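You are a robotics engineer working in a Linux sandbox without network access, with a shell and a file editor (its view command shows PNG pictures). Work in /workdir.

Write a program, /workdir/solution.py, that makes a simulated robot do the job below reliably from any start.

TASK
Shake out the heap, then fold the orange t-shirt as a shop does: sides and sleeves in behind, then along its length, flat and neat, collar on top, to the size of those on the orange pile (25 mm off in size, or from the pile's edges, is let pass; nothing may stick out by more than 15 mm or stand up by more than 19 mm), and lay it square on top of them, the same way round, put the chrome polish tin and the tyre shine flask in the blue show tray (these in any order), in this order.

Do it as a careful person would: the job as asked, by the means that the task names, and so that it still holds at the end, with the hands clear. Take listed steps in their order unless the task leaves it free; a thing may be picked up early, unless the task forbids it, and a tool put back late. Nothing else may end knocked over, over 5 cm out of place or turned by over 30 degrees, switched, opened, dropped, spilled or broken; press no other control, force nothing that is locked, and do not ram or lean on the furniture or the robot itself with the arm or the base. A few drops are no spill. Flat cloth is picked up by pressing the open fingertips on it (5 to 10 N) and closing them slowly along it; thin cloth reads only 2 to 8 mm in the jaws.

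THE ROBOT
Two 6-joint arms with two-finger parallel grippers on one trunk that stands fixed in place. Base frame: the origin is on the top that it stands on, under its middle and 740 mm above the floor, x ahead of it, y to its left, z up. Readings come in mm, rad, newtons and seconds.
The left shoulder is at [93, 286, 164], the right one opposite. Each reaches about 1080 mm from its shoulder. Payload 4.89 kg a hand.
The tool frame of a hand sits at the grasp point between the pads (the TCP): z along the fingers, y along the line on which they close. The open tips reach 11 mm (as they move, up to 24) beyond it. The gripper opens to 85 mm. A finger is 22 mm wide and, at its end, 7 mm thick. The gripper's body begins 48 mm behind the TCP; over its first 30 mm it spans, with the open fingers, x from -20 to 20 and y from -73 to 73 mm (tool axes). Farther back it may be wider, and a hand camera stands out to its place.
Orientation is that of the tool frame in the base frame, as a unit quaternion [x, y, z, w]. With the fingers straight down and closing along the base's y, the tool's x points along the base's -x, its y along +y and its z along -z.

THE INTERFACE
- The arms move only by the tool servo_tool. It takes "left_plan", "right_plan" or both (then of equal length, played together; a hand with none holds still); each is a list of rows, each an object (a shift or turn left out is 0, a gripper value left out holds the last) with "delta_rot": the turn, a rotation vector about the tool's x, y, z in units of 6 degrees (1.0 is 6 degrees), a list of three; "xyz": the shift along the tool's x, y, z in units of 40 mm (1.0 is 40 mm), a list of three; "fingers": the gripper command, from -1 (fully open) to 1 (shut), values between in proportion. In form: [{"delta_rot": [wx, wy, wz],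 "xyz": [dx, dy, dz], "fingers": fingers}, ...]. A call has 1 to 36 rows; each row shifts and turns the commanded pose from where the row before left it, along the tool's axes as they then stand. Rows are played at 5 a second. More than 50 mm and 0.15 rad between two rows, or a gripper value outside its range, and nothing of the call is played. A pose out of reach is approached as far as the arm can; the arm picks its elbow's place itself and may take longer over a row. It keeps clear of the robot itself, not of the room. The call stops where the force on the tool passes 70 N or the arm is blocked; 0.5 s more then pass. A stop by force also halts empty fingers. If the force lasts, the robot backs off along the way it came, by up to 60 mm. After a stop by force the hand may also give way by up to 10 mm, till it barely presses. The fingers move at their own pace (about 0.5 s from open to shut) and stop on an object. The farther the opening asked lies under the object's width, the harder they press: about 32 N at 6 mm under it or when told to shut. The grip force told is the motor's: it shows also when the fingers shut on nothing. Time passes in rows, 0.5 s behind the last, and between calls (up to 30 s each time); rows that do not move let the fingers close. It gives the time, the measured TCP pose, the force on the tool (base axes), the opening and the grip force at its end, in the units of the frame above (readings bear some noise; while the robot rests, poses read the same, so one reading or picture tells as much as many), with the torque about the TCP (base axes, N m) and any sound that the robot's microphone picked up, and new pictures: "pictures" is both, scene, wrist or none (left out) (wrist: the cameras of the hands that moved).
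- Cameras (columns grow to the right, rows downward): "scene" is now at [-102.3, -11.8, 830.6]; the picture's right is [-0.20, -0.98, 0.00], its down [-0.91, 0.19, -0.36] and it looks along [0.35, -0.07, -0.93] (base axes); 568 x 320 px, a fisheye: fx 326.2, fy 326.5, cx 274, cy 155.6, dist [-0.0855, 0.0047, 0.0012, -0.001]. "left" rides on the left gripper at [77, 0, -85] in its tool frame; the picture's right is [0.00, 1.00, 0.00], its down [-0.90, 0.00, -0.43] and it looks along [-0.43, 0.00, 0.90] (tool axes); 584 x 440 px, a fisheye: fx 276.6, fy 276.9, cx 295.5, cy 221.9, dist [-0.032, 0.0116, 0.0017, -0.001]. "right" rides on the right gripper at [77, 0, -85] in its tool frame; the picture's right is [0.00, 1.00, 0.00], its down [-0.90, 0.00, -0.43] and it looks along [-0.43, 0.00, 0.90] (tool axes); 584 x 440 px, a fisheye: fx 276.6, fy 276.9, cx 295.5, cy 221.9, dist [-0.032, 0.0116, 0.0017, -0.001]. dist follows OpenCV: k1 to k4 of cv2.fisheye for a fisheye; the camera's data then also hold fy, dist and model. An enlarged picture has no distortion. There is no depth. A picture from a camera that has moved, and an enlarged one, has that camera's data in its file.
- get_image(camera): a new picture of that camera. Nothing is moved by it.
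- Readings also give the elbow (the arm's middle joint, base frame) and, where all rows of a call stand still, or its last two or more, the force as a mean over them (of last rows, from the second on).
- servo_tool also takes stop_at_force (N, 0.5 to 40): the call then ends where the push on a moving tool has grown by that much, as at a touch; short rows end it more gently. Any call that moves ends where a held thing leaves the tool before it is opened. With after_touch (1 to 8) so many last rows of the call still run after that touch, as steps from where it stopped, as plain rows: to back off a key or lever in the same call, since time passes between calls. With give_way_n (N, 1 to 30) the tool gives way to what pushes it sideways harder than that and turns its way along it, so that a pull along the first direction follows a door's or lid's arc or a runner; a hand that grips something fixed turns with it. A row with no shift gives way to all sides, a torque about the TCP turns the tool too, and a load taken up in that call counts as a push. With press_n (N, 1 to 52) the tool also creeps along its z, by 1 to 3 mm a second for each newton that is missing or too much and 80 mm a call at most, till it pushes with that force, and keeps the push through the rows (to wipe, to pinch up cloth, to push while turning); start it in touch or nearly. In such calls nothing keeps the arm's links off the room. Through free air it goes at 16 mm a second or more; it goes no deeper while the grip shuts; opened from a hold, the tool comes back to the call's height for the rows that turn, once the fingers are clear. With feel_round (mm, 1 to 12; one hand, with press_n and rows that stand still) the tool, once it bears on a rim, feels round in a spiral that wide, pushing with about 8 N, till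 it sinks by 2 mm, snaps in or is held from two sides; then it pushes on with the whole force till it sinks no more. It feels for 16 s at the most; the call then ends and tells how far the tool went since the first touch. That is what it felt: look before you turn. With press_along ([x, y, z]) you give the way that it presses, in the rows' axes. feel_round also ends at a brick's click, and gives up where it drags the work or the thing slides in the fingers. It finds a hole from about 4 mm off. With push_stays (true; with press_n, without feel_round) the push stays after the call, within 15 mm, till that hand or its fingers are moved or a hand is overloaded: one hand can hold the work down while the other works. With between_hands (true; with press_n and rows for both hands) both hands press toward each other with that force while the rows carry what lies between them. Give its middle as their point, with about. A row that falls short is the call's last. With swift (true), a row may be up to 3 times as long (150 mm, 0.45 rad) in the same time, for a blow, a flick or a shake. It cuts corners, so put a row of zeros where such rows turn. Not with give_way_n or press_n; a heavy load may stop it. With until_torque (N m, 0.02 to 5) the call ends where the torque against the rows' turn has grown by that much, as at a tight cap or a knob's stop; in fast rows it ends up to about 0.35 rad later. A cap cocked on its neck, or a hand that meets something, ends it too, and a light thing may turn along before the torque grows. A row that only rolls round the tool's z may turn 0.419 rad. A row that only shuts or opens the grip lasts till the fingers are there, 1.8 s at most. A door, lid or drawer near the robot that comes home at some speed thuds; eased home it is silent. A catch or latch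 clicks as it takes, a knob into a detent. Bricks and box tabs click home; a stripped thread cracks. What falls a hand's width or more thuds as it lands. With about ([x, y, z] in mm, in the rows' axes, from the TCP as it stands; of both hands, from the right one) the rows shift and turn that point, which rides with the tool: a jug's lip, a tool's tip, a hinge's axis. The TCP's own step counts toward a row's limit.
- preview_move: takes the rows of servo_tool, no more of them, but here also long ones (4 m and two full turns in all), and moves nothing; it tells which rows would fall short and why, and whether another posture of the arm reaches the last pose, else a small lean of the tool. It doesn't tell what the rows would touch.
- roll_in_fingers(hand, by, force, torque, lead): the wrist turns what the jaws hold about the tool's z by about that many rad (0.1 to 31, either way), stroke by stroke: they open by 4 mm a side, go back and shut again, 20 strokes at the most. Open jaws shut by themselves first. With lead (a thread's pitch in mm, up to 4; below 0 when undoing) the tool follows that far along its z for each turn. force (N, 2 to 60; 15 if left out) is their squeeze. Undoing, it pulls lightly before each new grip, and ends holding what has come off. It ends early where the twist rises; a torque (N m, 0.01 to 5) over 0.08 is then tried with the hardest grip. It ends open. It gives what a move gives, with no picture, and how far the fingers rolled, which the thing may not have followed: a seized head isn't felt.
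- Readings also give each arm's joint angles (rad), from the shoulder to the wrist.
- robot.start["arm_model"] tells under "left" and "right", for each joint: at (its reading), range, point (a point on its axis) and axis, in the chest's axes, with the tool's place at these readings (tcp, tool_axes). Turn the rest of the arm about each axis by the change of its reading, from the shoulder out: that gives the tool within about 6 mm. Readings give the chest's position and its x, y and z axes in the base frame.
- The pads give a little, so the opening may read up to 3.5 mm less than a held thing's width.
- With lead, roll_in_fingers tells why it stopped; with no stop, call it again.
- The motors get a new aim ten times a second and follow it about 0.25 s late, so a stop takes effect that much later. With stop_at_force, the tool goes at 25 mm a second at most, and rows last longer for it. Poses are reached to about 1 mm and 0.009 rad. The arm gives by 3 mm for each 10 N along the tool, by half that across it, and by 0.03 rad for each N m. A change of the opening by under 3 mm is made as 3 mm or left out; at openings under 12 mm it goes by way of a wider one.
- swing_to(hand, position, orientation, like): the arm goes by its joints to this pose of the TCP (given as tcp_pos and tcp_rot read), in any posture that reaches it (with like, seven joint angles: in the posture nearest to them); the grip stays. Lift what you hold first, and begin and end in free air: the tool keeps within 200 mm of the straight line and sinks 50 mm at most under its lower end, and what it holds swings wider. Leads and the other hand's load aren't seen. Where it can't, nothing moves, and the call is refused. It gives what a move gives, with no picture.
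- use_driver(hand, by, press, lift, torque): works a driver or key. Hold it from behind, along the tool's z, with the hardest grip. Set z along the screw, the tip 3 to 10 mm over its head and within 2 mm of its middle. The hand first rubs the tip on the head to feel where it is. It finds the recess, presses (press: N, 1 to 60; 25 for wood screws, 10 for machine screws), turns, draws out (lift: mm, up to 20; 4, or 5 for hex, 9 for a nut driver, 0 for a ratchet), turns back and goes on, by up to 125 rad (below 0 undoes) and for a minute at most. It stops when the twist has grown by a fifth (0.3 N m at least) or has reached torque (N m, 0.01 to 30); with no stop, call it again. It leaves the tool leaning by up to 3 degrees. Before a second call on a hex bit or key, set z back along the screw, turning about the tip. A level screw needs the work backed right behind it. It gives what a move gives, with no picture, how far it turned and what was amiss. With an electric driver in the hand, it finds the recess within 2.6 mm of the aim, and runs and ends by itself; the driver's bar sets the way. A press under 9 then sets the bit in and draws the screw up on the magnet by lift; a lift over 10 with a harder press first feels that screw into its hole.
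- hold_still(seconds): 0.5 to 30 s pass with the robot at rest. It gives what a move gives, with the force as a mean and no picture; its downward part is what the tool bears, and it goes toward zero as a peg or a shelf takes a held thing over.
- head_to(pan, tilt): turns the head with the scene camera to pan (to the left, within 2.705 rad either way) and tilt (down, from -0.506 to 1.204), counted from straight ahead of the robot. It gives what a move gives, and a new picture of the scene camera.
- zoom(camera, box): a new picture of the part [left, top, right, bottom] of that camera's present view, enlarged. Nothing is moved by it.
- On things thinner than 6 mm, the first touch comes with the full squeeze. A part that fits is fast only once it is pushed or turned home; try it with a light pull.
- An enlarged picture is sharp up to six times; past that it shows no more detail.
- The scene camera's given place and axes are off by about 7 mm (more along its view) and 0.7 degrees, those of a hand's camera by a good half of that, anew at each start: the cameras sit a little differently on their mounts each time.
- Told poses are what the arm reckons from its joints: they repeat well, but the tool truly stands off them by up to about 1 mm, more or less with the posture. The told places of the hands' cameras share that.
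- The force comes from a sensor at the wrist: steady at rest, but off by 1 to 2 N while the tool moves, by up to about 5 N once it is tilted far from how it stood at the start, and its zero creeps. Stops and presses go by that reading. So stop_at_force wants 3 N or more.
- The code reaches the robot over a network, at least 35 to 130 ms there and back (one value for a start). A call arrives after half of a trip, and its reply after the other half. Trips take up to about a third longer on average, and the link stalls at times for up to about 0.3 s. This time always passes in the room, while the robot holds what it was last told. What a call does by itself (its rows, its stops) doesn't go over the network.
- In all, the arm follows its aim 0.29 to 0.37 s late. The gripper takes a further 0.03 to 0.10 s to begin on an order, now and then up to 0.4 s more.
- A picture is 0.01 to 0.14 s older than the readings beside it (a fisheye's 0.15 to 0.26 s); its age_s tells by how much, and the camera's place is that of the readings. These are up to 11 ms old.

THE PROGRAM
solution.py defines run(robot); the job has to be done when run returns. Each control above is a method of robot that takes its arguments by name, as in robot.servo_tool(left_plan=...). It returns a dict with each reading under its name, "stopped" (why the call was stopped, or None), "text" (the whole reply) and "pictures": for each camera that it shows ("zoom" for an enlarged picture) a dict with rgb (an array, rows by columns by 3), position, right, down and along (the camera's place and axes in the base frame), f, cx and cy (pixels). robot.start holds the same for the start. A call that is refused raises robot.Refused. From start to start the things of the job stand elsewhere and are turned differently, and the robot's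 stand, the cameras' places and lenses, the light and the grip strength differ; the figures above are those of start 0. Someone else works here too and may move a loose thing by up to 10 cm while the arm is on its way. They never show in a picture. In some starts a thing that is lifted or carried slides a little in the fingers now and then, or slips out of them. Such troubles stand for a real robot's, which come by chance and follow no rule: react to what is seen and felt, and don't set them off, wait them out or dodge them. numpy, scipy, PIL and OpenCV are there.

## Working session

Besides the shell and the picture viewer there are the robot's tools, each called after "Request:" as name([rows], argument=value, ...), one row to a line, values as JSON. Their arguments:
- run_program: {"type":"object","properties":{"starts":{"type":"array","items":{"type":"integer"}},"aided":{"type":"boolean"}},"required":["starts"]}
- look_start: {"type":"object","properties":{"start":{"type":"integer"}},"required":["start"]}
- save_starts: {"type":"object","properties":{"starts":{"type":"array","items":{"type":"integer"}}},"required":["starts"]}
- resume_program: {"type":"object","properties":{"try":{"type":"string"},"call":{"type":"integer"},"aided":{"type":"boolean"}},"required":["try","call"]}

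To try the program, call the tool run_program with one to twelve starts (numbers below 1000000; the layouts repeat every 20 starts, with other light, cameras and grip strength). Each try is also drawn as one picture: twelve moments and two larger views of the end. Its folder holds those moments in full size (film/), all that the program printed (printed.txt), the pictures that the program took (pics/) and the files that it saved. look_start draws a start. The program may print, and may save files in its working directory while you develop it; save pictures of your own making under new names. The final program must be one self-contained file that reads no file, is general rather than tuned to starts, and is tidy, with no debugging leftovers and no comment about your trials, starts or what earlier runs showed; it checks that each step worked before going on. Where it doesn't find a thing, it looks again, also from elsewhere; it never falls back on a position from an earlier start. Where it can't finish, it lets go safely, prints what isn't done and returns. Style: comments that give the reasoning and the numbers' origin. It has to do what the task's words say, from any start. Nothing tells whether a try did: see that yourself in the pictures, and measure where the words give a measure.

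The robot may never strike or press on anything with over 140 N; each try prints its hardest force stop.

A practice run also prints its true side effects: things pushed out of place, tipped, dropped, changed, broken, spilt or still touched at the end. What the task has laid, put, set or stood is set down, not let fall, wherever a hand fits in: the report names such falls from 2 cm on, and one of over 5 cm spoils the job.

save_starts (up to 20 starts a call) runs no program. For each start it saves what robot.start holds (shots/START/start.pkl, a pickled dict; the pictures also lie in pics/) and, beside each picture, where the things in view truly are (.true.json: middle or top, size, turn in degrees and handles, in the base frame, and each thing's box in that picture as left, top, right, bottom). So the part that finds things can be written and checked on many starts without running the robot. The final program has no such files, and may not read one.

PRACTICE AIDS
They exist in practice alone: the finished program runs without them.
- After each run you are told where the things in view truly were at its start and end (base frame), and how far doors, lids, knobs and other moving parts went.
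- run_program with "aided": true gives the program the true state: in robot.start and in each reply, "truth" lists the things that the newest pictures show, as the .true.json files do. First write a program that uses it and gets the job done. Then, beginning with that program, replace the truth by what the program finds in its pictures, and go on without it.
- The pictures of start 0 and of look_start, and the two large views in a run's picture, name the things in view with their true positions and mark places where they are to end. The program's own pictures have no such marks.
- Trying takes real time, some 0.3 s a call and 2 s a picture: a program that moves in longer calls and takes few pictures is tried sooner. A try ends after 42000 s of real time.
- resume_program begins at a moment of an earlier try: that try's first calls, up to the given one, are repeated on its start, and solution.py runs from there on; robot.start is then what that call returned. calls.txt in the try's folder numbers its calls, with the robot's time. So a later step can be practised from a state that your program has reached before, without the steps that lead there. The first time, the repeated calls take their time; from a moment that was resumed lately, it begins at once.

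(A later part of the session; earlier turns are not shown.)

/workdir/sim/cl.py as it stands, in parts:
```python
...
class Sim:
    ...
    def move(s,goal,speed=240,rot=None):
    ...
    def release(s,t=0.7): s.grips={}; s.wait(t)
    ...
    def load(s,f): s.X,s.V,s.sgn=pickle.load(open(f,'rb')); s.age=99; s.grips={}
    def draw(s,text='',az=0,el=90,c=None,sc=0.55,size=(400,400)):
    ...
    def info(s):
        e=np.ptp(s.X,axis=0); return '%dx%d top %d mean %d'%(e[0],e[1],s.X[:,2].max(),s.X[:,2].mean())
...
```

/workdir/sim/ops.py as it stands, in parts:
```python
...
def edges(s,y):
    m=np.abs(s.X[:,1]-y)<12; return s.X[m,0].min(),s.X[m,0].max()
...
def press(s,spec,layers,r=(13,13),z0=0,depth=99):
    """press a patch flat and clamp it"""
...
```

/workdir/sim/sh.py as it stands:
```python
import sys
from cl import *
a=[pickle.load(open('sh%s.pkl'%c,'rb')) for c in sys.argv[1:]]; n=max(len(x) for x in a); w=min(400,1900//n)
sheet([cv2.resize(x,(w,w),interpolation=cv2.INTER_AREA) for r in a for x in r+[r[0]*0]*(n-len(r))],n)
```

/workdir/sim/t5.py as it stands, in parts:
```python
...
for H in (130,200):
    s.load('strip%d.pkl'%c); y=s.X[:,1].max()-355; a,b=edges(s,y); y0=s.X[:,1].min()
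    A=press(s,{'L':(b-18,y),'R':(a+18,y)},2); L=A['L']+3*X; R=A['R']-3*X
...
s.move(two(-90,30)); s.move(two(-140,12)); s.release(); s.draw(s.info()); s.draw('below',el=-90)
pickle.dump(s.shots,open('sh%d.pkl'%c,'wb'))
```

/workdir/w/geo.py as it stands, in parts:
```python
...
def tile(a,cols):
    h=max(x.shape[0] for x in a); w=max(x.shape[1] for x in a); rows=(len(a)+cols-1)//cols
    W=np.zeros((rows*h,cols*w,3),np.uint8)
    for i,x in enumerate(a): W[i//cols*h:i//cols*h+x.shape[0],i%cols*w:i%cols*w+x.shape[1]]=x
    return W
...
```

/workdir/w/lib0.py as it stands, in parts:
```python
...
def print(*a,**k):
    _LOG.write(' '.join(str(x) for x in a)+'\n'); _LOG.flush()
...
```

View /workdir/w/t.png

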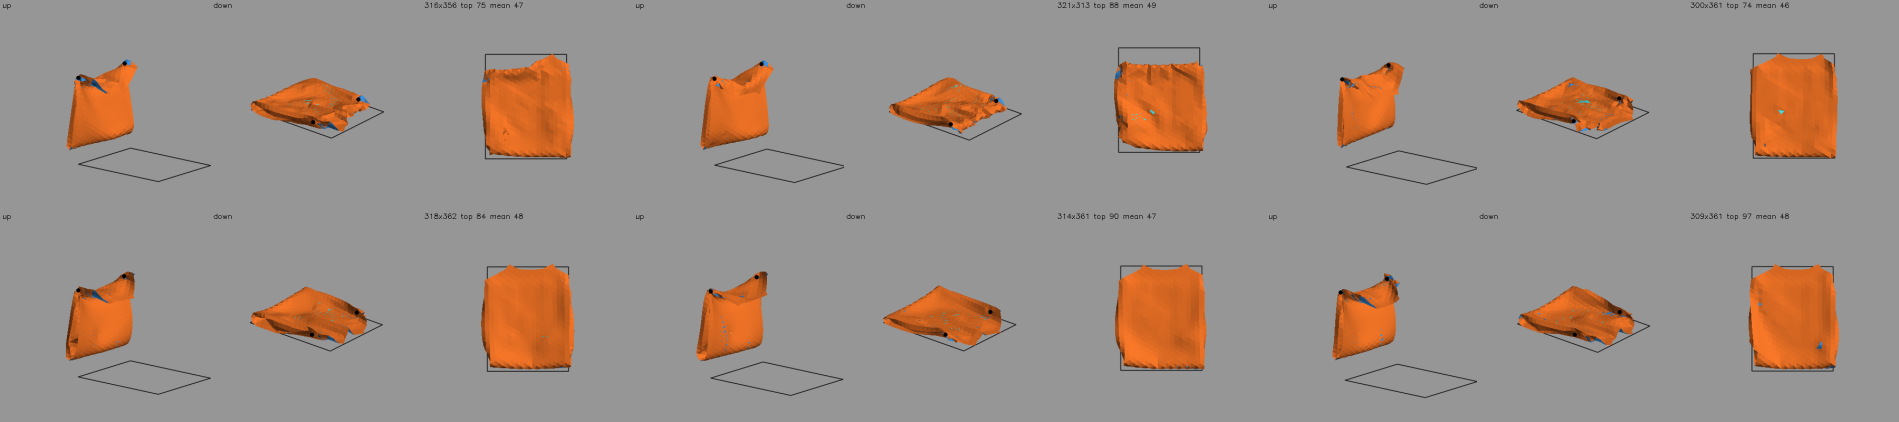

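```bash
cd /workdir/sim
cat > t7.py <<'E'
from ops import *
import sys
c=float(sys.argv[1]); s=Sim(c=c)
def widths(s):
    y1=s.X[:,1].max(); y0=s.X[:,1].min()
    return ' '.join('%d'%np.ptp(s.X[np.abs(s.X[:,1]-y)<25,0]) for y in (y0+30,(y0+y1)/2,y1-70))
for H,b_,top in ((170,170,0),(170,170,1),(120,190,0),(120,190,1),(80,200,1)):
    s.load('strip%d.pkl'%c); y=s.X[:,1].max()-355; a,b=edges(s,y); y0=s.X[:,1].min()
    A=press(s,{'L':(b-20,y),'R':(a+20,y)},2); L=A['L']+3*X; R=A['R']-3*X
    if top:
        for g in s.grips.values():
            m=np.abs(s.P[g['i'],0])<135; g['i']=g['i'][m]; g['loc']=g['loc'][m]; g['goal']=g['goal'][m]
    two=lambda t,z:{'L':L+t*Y+z*Z,'R':R+t*Y+z*Z}
    s.move(two(25,H*0.5)); s.move(two(H*0.7,H)); s.move(two(b_,H)); he=s.X[:,1].min()-y; s.move(two(he-150,H)); s.move(two(he-290,H*0.45)); s.move(two(he-325,14)); s.release(); s.draw(s.info()+' %d'%he); s.draw('below '+widths(s),el=-90)
    print(c,H,b_,top,s.info(),int(he),widths(s))
pickle.dump(s.shots,open('sh%d.pkl'%c,'wb'))
E
export OMP_NUM_THREADS=1; time (python3 t7.py 17 & python3 t7.py 24; wait); python3 sh.py 17 24
```

```text
24.0 170 170 0 295x363 top 28 mean 7 -51 278 294 293
24.0 170 170 1 320x358 top 34 mean 8 -67 276 306 319
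24.0 120 190 0 297x362 top 28 mean 7 -69 278 294 296
24.0 120 190 1 313x358 top 35 mean 8 -81 273 297 313
24.0 80 200 1 312x362 top 41 mean 9 -101 271 293 312
17.0 170 170 0 293x365 top 30 mean 7 -49 278 293 292
17.0 170 170 1 305x360 top 39 mean 9 -59 261 290 305
17.0 120 190 0 294x361 top 27 mean 7 -69 277 293 293
17.0 120 190 1 294x359 top 31 mean 8 -82 261 281 292
17.0 80 200 1 296x358 top 35 mean 8 -100 268 282 295
real	1m13.396s
user	2m21.122s
sys	0m0.442s
```

View /workdir/w/t.png

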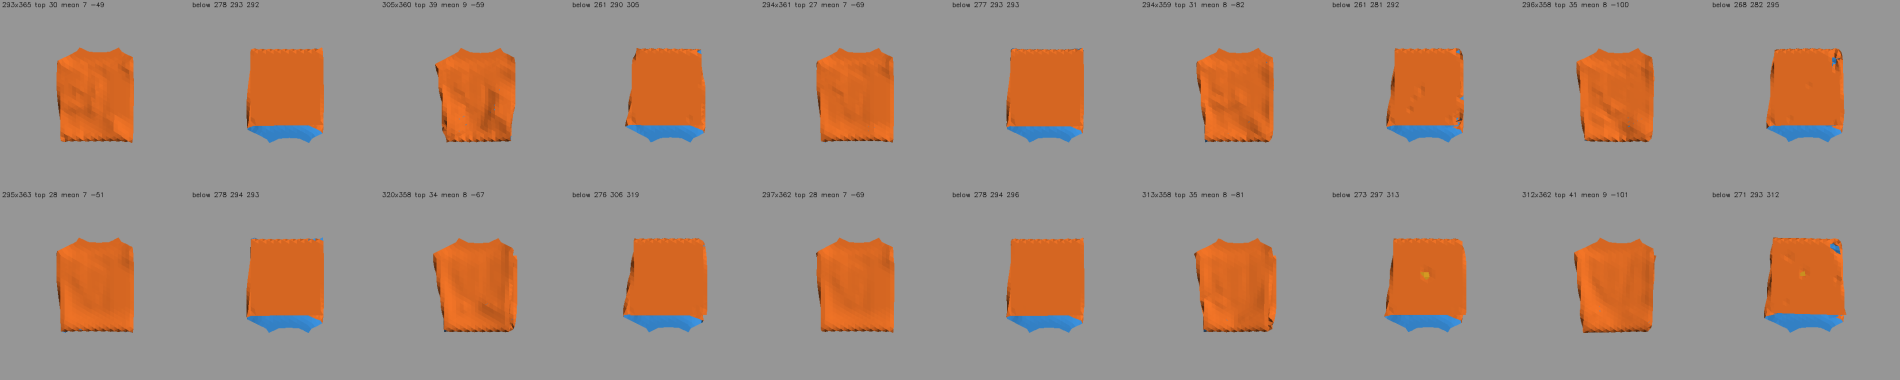

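```bash
cd /workdir; python3 - <<'E'
import sys,glob,cv2,numpy as np
sys.path.insert(0,'/workdir/w')
from geo import *
a=[]
for s in (1,5,9,13):
    for p in ('046_right','051_right','052_right','046_left','051_left','052_left'):
        im=cv2.imread(f'runs/007_start{s}/pics/{p}.png')[60:400,90:490]; im=cv2.resize(im,None,fx=0.78,fy=0.78,interpolation=cv2.INTER_AREA)
        cv2.putText(im,f'{s} {p}',(4,14),0,0.45,(0,255,0),1); a.append(im)
cv2.imwrite('w/t.png',tile(a,6))
E
```

```text
[ WARN:0@0.015] global loadsave.cpp:275 findDecoder imread_('runs/007_start1/pics/046_right.png'): can't open/read file: check file path/integrity
Traceback (most recent call last):
  File "<stdin>", line 7, in <module>
TypeError: 'NoneType' object is not subscriptable
```

View /workdir/w/t.png

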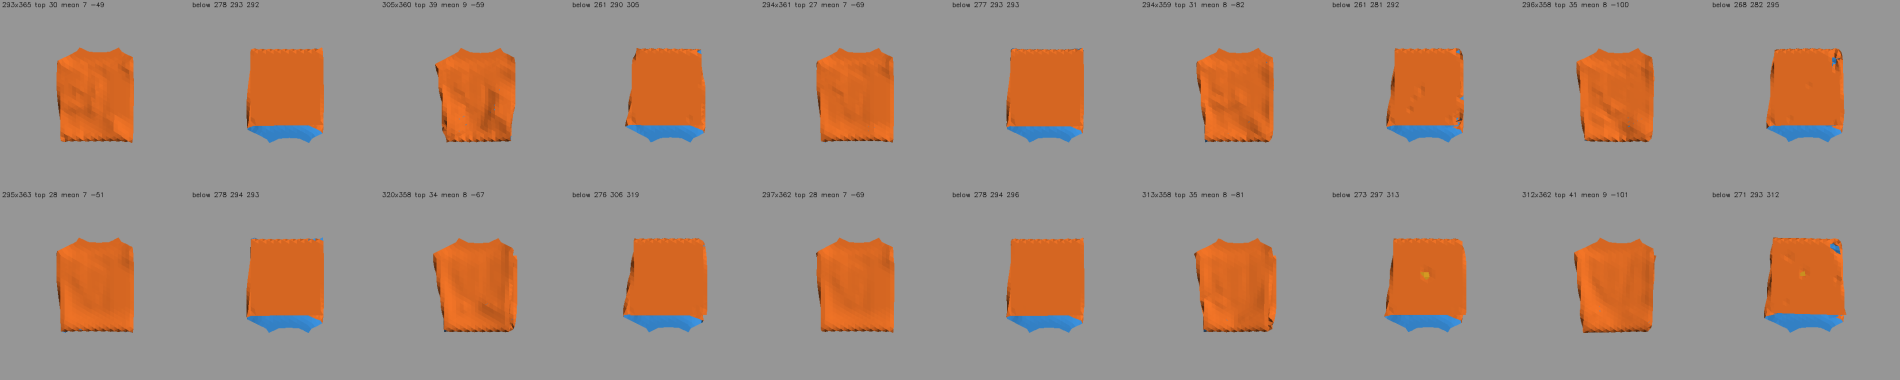

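```bash
cd /workdir; python3 - <<'E'
import sys,glob,cv2,numpy as np
sys.path.insert(0,'/workdir/w')
from geo import *
a=[]
for s in (1,5,9,13):
    z=sorted(glob.glob(f'runs/007_start{s}/pics/*_zoom.png'))[4]; n=int(z.split('/')[-1][:3])
    for h in ('right','left'):
        fs=[f for f in sorted(glob.glob(f'runs/007_start{s}/pics/*_{h}.png')) if int(f.split('/')[-1][:3])>n][:3]
        for f in fs:
            im=cv2.imread(f)[60:400,90:490]; im=cv2.resize(im,None,fx=0.78,fy=0.78,interpolation=cv2.INTER_AREA)
            cv2.putText(im,f'{s} {f[-13:-4]}',(4,14),0,0.45,(0,255,0),1); a.append(im)
cv2.imwrite('w/t.png',tile(a,6))
E
```

```text
(no output)
```

View /workdir/w/t.png

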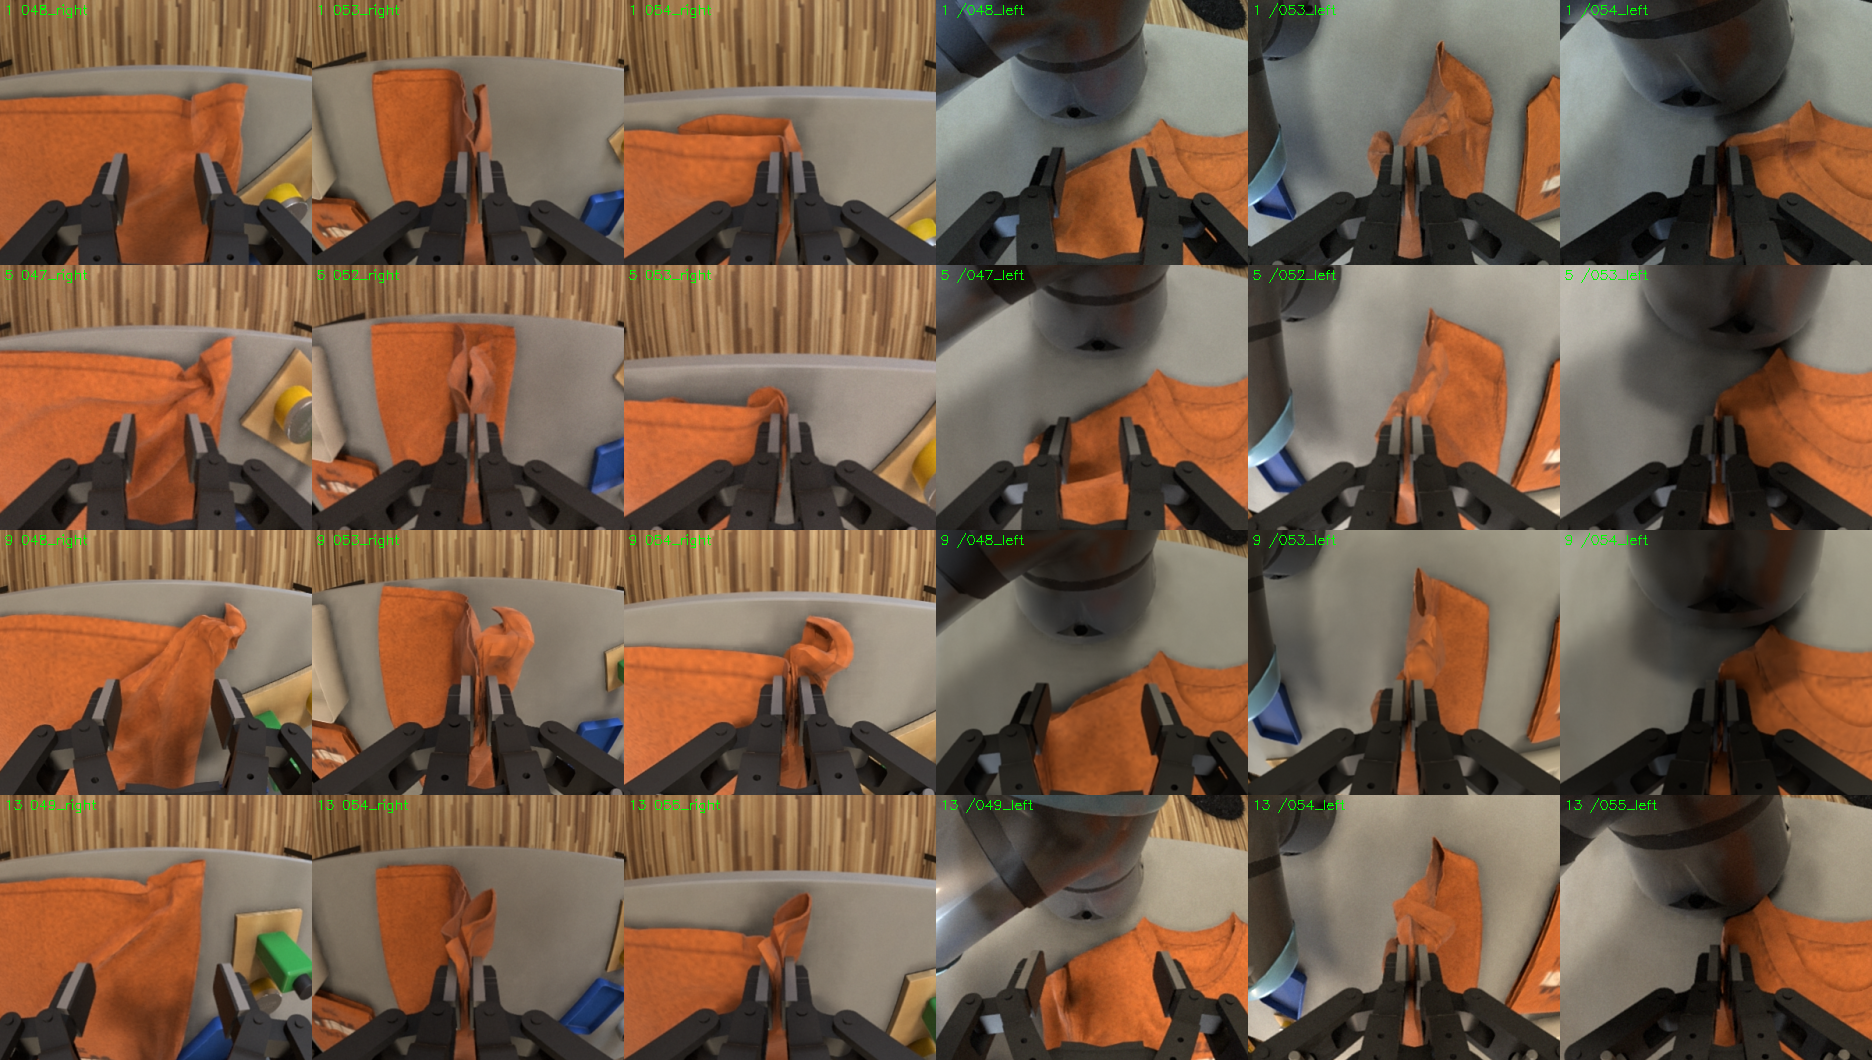

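```bash
cd /workdir; python3 - <<'E'
import sys,glob,cv2,numpy as np
sys.path.insert(0,'/workdir/w')
from geo import *
a=[]
for s in (9,6,13):
    fs=sorted(glob.glob(f'runs/007_start{s}/pics/*_right.png'))
    print([f[-13:-10] for f in fs])
    for i in (3,5,7,8,9):
        f=fs[i]; im=cv2.imread(f)[110:310,190:410]; im=cv2.resize(im,None,fx=1.7,fy=1.7,interpolation=cv2.INTER_CUBIC)
        cv2.putText(im,f'{s} {f[-13:-4]}',(4,14),0,0.45,(0,255,0),1); a.append(im)
cv2.imwrite('w/t.png',tile(a,5))
E
```

```text
['000', '003', '017', '021', '030', '034', '043', '048', '053', '054', '056', '061', '065', '066', '068', '073', '077', '078', '080']
['000', '003', '017', '021', '029', '033', '042', '046', '051', '052', '054', '059', '063', '064', '066', '071', '075', '076', '078']
['000', '003', '017', '022', '031', '035', '045', '049', '054', '055', '057', '062', '066', '067', '069', '074', '078', '079', '081']
```

View /workdir/w/t.png

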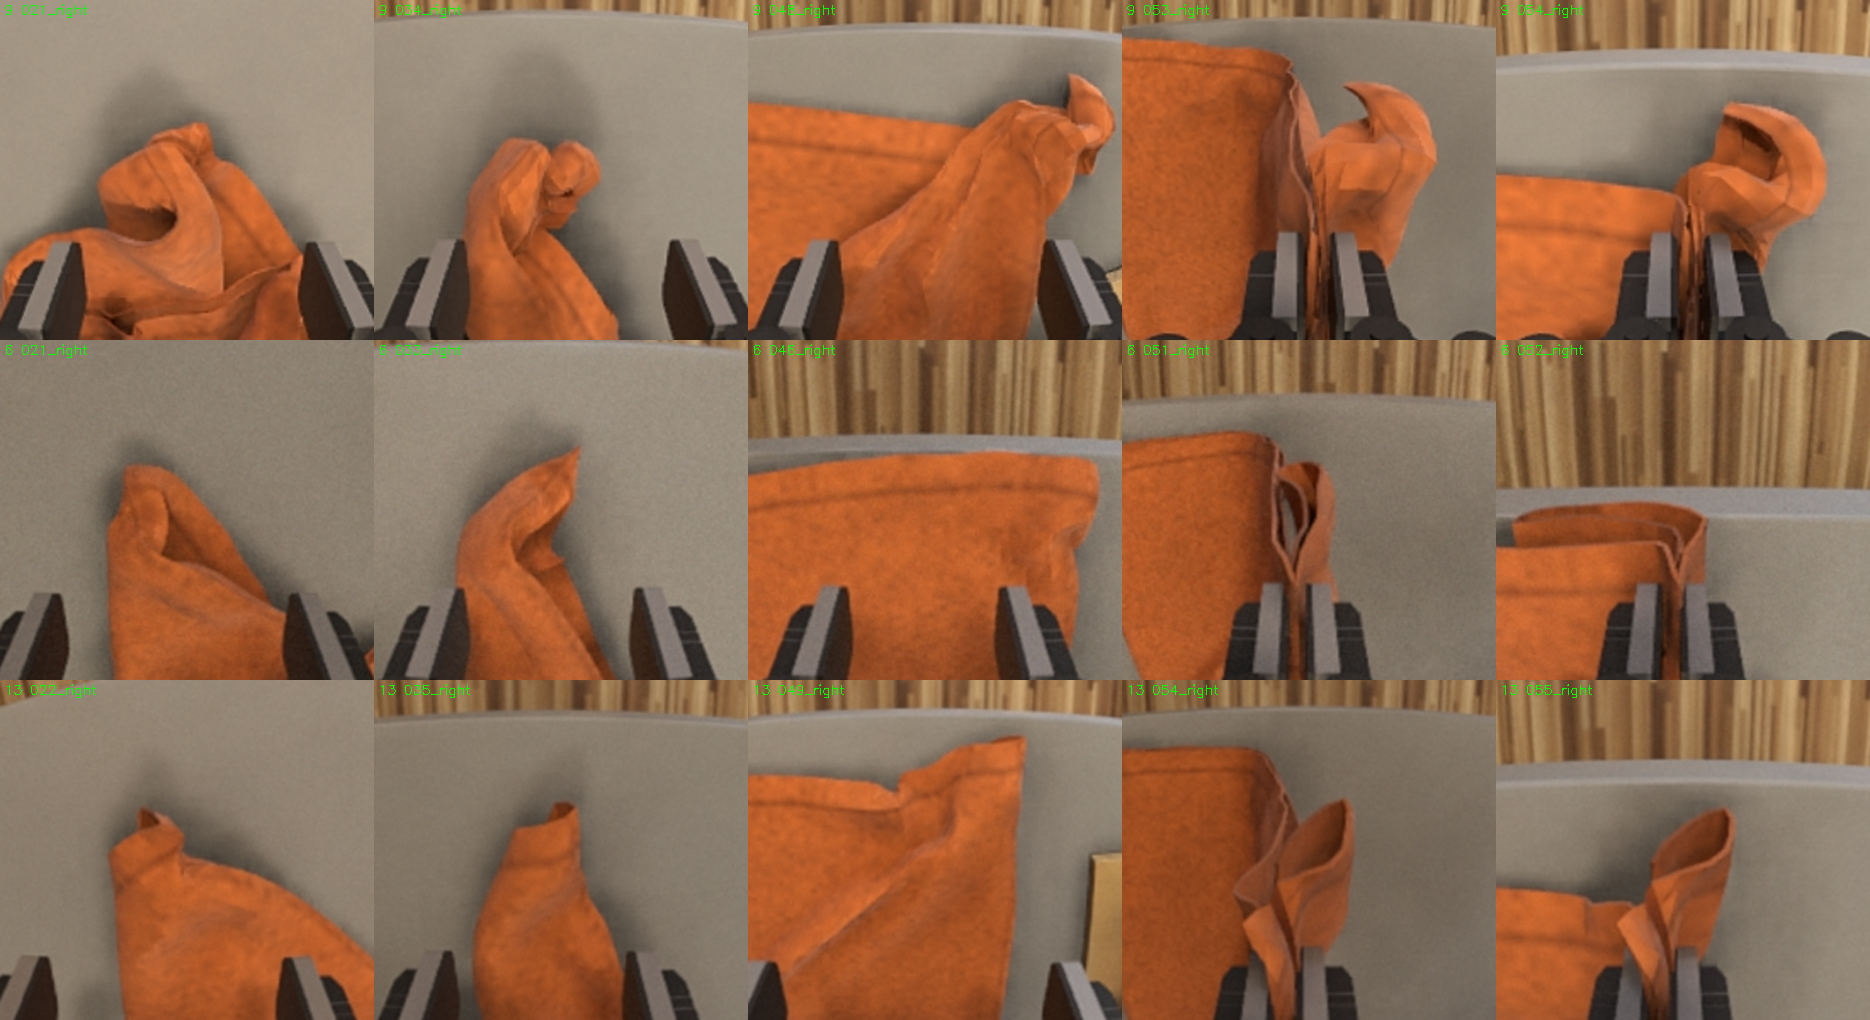

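```bash
cd /workdir; ls runs | tr '\n' ' '; ls runs/005_start1/pics 2>/dev/null | grep png | tr '\n' ' '; cat w/e2.py | head -70; python3 - <<'E'
import sys,glob,cv2,numpy as np
sys.path.insert(0,'/workdir/w')
from geo import *
a=[]
for s in (1,5,6,9,13):
    f=sorted(glob.glob(f'runs/007_start{s}/pics/*_scene.png'))[2]; im=cv2.imread(f)[0:320,220:380]; im=cv2.resize(im,None,fx=2.3,fy=2.3,interpolation=cv2.INTER_CUBIC)
    cv2.putText(im,f'{s} {f[-13:-4]}',(4,14),0,0.45,(0,255,0),1); a.append(im)
cv2.imwrite('w/t.png',tile(a,5))
E
```

```text
002_start1 003_start1 004_start0 004_start1 004_start10 004_start13 004_start16 004_start17 004_start18 004_start2 004_start3 004_start5 004_start6 004_start9 005_start1 005_start18 005_start2 005_start5 005_start6 005_start9 006_start0 006_start1 006_start2 006_start3 006_start6 007_start1 007_start13 007_start2 007_start5 007_start6 007_start9 000_left.png 000_right.png 000_scene.png 003_left.png 006_scene.png 007_right.png 008_right.png 009_right.png 010_right.png 010_scene.png 011_scene.png 012_scene.png 013_scene.png 014_scene.png 015_zoom.png 016_left.png 016_right.png 016_scene.png 018_left.png 018_right.png 018_scene.png 019_zoom.png def hang_left(b,z=1000):
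    P=uv(520,-170,z)
    p=b.pos('left')
    look=uv(120,-330,330)
    b.move({'left':[(p+[0,0,150],b.rot('left')),(uv(520,-170,550),aim('left',P,30)),(P,aim('left',P,88))],
            'right':[(look,down(np.radians(20),np.radians(75)))]},'hang',step=70)
    b.call('head_to',pan=0.45,tilt=0.45)
    b.call('get_image',camera='right')
def air_grab(b,h,T,tilt=65,deep=12,note='air'):
    R=aim(h,T,tilt); z=R.apply([0,0,1])
    b.move({h:(T-z*130,R,-1)},note+' before',step=110,pictures='wrist')
    b.move({h:(T+z*deep,R)},note+' in',step=45,pictures='wrist')
    shut(b,h,pictures='both')
def stretch(b,c,d,span,z,top=1000,tl=20,tr=20):
    d=unit(d)
    def goal(s): 
        L=c+d*s/2+[0,0,z]; R=c-d*s/2+[0,0,z]
        return {'left':(L,down(np.radians(-20),np.radians(tl),np.radians(-20))),'right':(R,down(np.radians(60),np.radians(tr),np.radians(60)))}
    b.move(goal(span),'spread',step=70,pictures='scene')
    for i in range(6):
        s=np.linalg.norm(b.pos('left')-b.pos('right'))
        f=(np.array(b.last['right_contact_force'])-b.last['left_contact_force'])@d/2
        print('span',s,'pull',f)
        if f>2.5 or s>top: break
        b.move(goal(s+(70 if f<1.0 else 25)),'wider',step=20,pictures='scene')
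def run(robot):
    b=Bot(robot); n=which(robot); print('start',n)
    for th in robot.start['truth']: b.T[th['name']]=th
    C=corners(b); c=np.array(b.truth()['centre'])
    if n in (1,2,6,9):
        t=C[2]+unit((c-C[2])*[1,1,0])*18
        a=np.arctan2(*(c-C[2])[1::-1]); a=(a+np.pi/2)%np.pi-np.pi/2
        pinch(b,'left',t,down(a),w=70,z0=20)
    else:
        p=c+([-60,-30,0] if n==5 else [50,-70,0])
        pinch(b,'left',p,down(0),w=85,z0=45,force=5)
    hang_left(b)
    C=corners(b)
    mid=uv(480,-170)
    if n in (1,6):
        T=C[3]; air_grab(b,'right',T,75)
        stretch(b,mid,[0.35,1,0],560,780,tl=70,tr=70)
    else:
        T=C[np.argmin(C[:,2])]+[0,0,25]; air_grab(b,'right',T,65)
        if n in (2,9):
            stretch(b,mid,[0.35,1,0],700,720,tl=70,tr=70)
        else:
            shut(b,'left',-1,pictures='scene')
            P=uv(440,-250,920)
            b.move({'left':[(uv(640,150,800),aim('left',uv(640,150),60)),(uv(650,170,330),down(np.radians(-50),np.radians(60)))],'right':[(uv(440,-250,500),aim('right',P,65)),(P,aim('right',P,88))]},'hang right',step=70,pictures='both')
            b.call('hold_still',seconds=1); b.call('get_image',camera='scene'); b.call('get_image',camera='left')
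            return
    b.call('zoom',camera='scene',box=[130,10,430,310])
    L,R=b.pos('left'),b.pos('right'); s=np.linalg.norm(L-R); d=unit(L-R); nrm=np.array([d[1],-d[0],0])
    if n in (1,6):
        # lay it down along the table, hem first
        c0=uv(520,-100); du=uv(1,0); s=s-10
        def g(v,z,t): 
            L=uv(520+s/2,v,z); R=uv(520-s/2,v,z)
            return (L,aim('left',L,t)),(R,aim('right',R,t))
        way=[g(-380,720,70),g(-380,560,40),g(-200,380,20),g(80,130,0)] if n==1 else [g(60,720,70),g(60,560,40),g(-150,380,20),g(-400,160,0)]
        b.move({'left':[w[0] for w in way],'right':[w[1] for w in way]},'lay',step=48,pictures='both')
        b.play({h:[(b.pos(h),b.rot(h),-1)] for h in('left','right')},'open')
        b.move({'left':(np.array([430,230,620.]),down(np.pi/4)),'right':(np.array([330,-230,500.]),down(0))},'survey',step=120,pictures='both')
        b.call('zoom',camera='left',box=[146,0,446,300])
        b.call('hold_still',seconds=1);b.call('hold_still',seconds=1)
```

View /workdir/w/t.png

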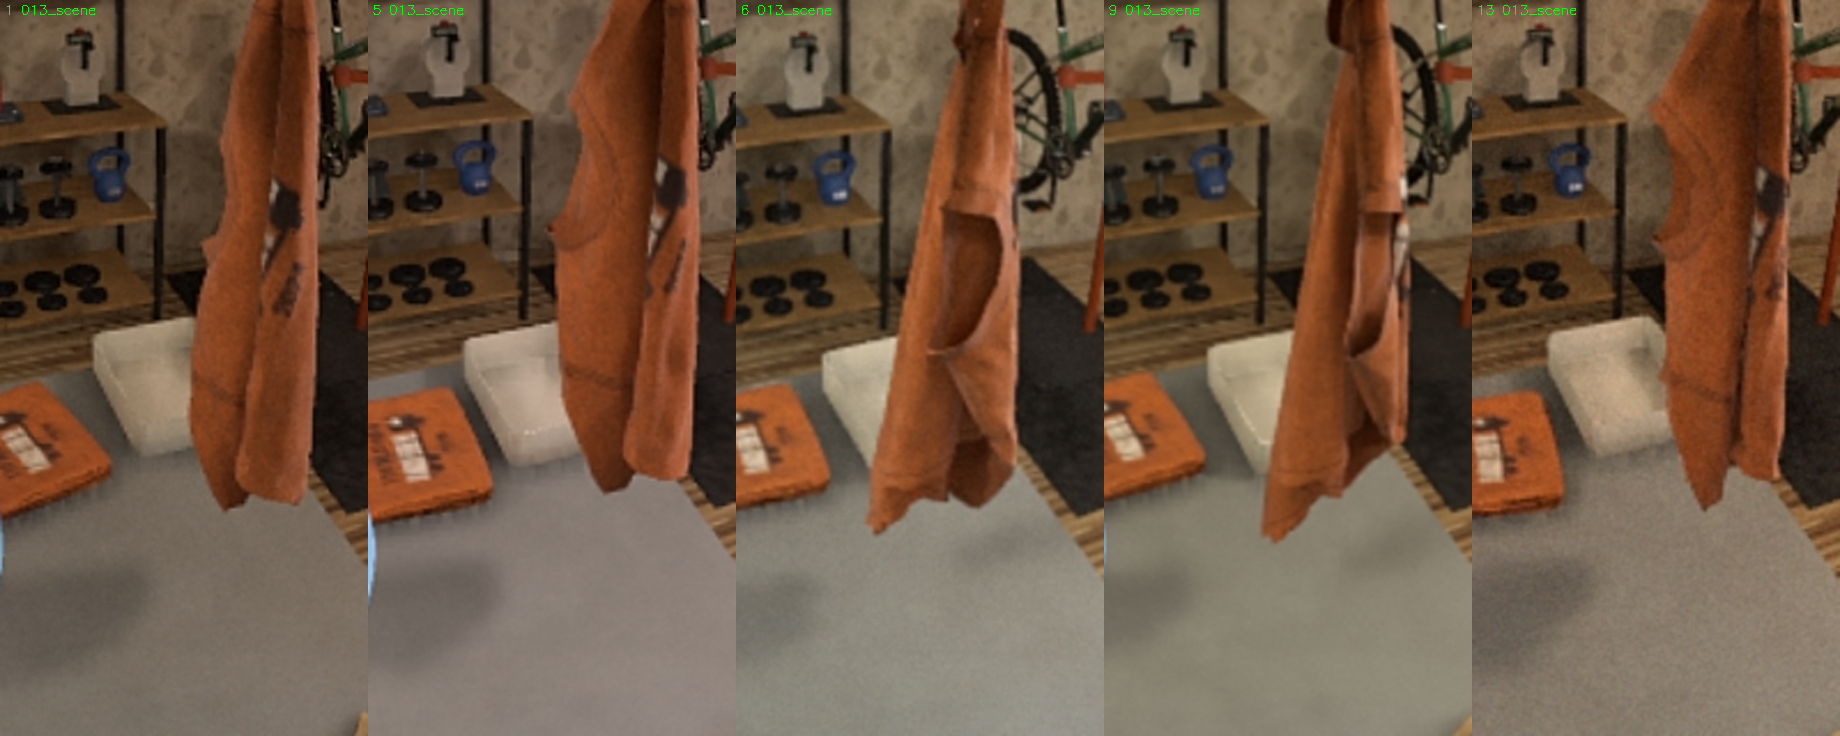

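```bash
cd /workdir && ls w sim runs
```

```text
runs:
002_start1
003_start1
004_start0
004_start1
004_start10
004_start13
004_start16
004_start17
004_start18
004_start2
004_start3
004_start5
004_start6
004_start9
005_start1
005_start18
005_start2
005_start5
005_start6
005_start9
006_start0
006_start1
006_start2
006_start3
006_start6
007_start1
007_start13
007_start2
007_start5
007_start6
007_start9

sim:
cl.py
dstrip17.pkl
dstrip22.pkl
hemover17.pkl
hemover22.pkl
ops.py
pack17_280.pkl
pack17_420.pkl
pack24_280.pkl
pack24_420.pkl
roll17_130.pkl
roll17_200.pkl
roll24_130.pkl
roll24_200.pkl
sh.py
sh17.pkl
sh22.pkl
sh24.pkl
shop17_590.pkl
shop17_680.pkl
shop24_590.pkl
shop24_680.pkl
strip.pkl
strip17.pkl
strip24.pkl
t1.py
t2.py
t3.py
t4.py
t5.py
t6.py
t7.py
topover17.pkl
topover22.pkl

w:
dry.py
e1.py
e2.py
e3.py
e4.py
geo.py
lib0.py
lib1.py
m0.png
m1.png
show.py
t.png
t1.png
```

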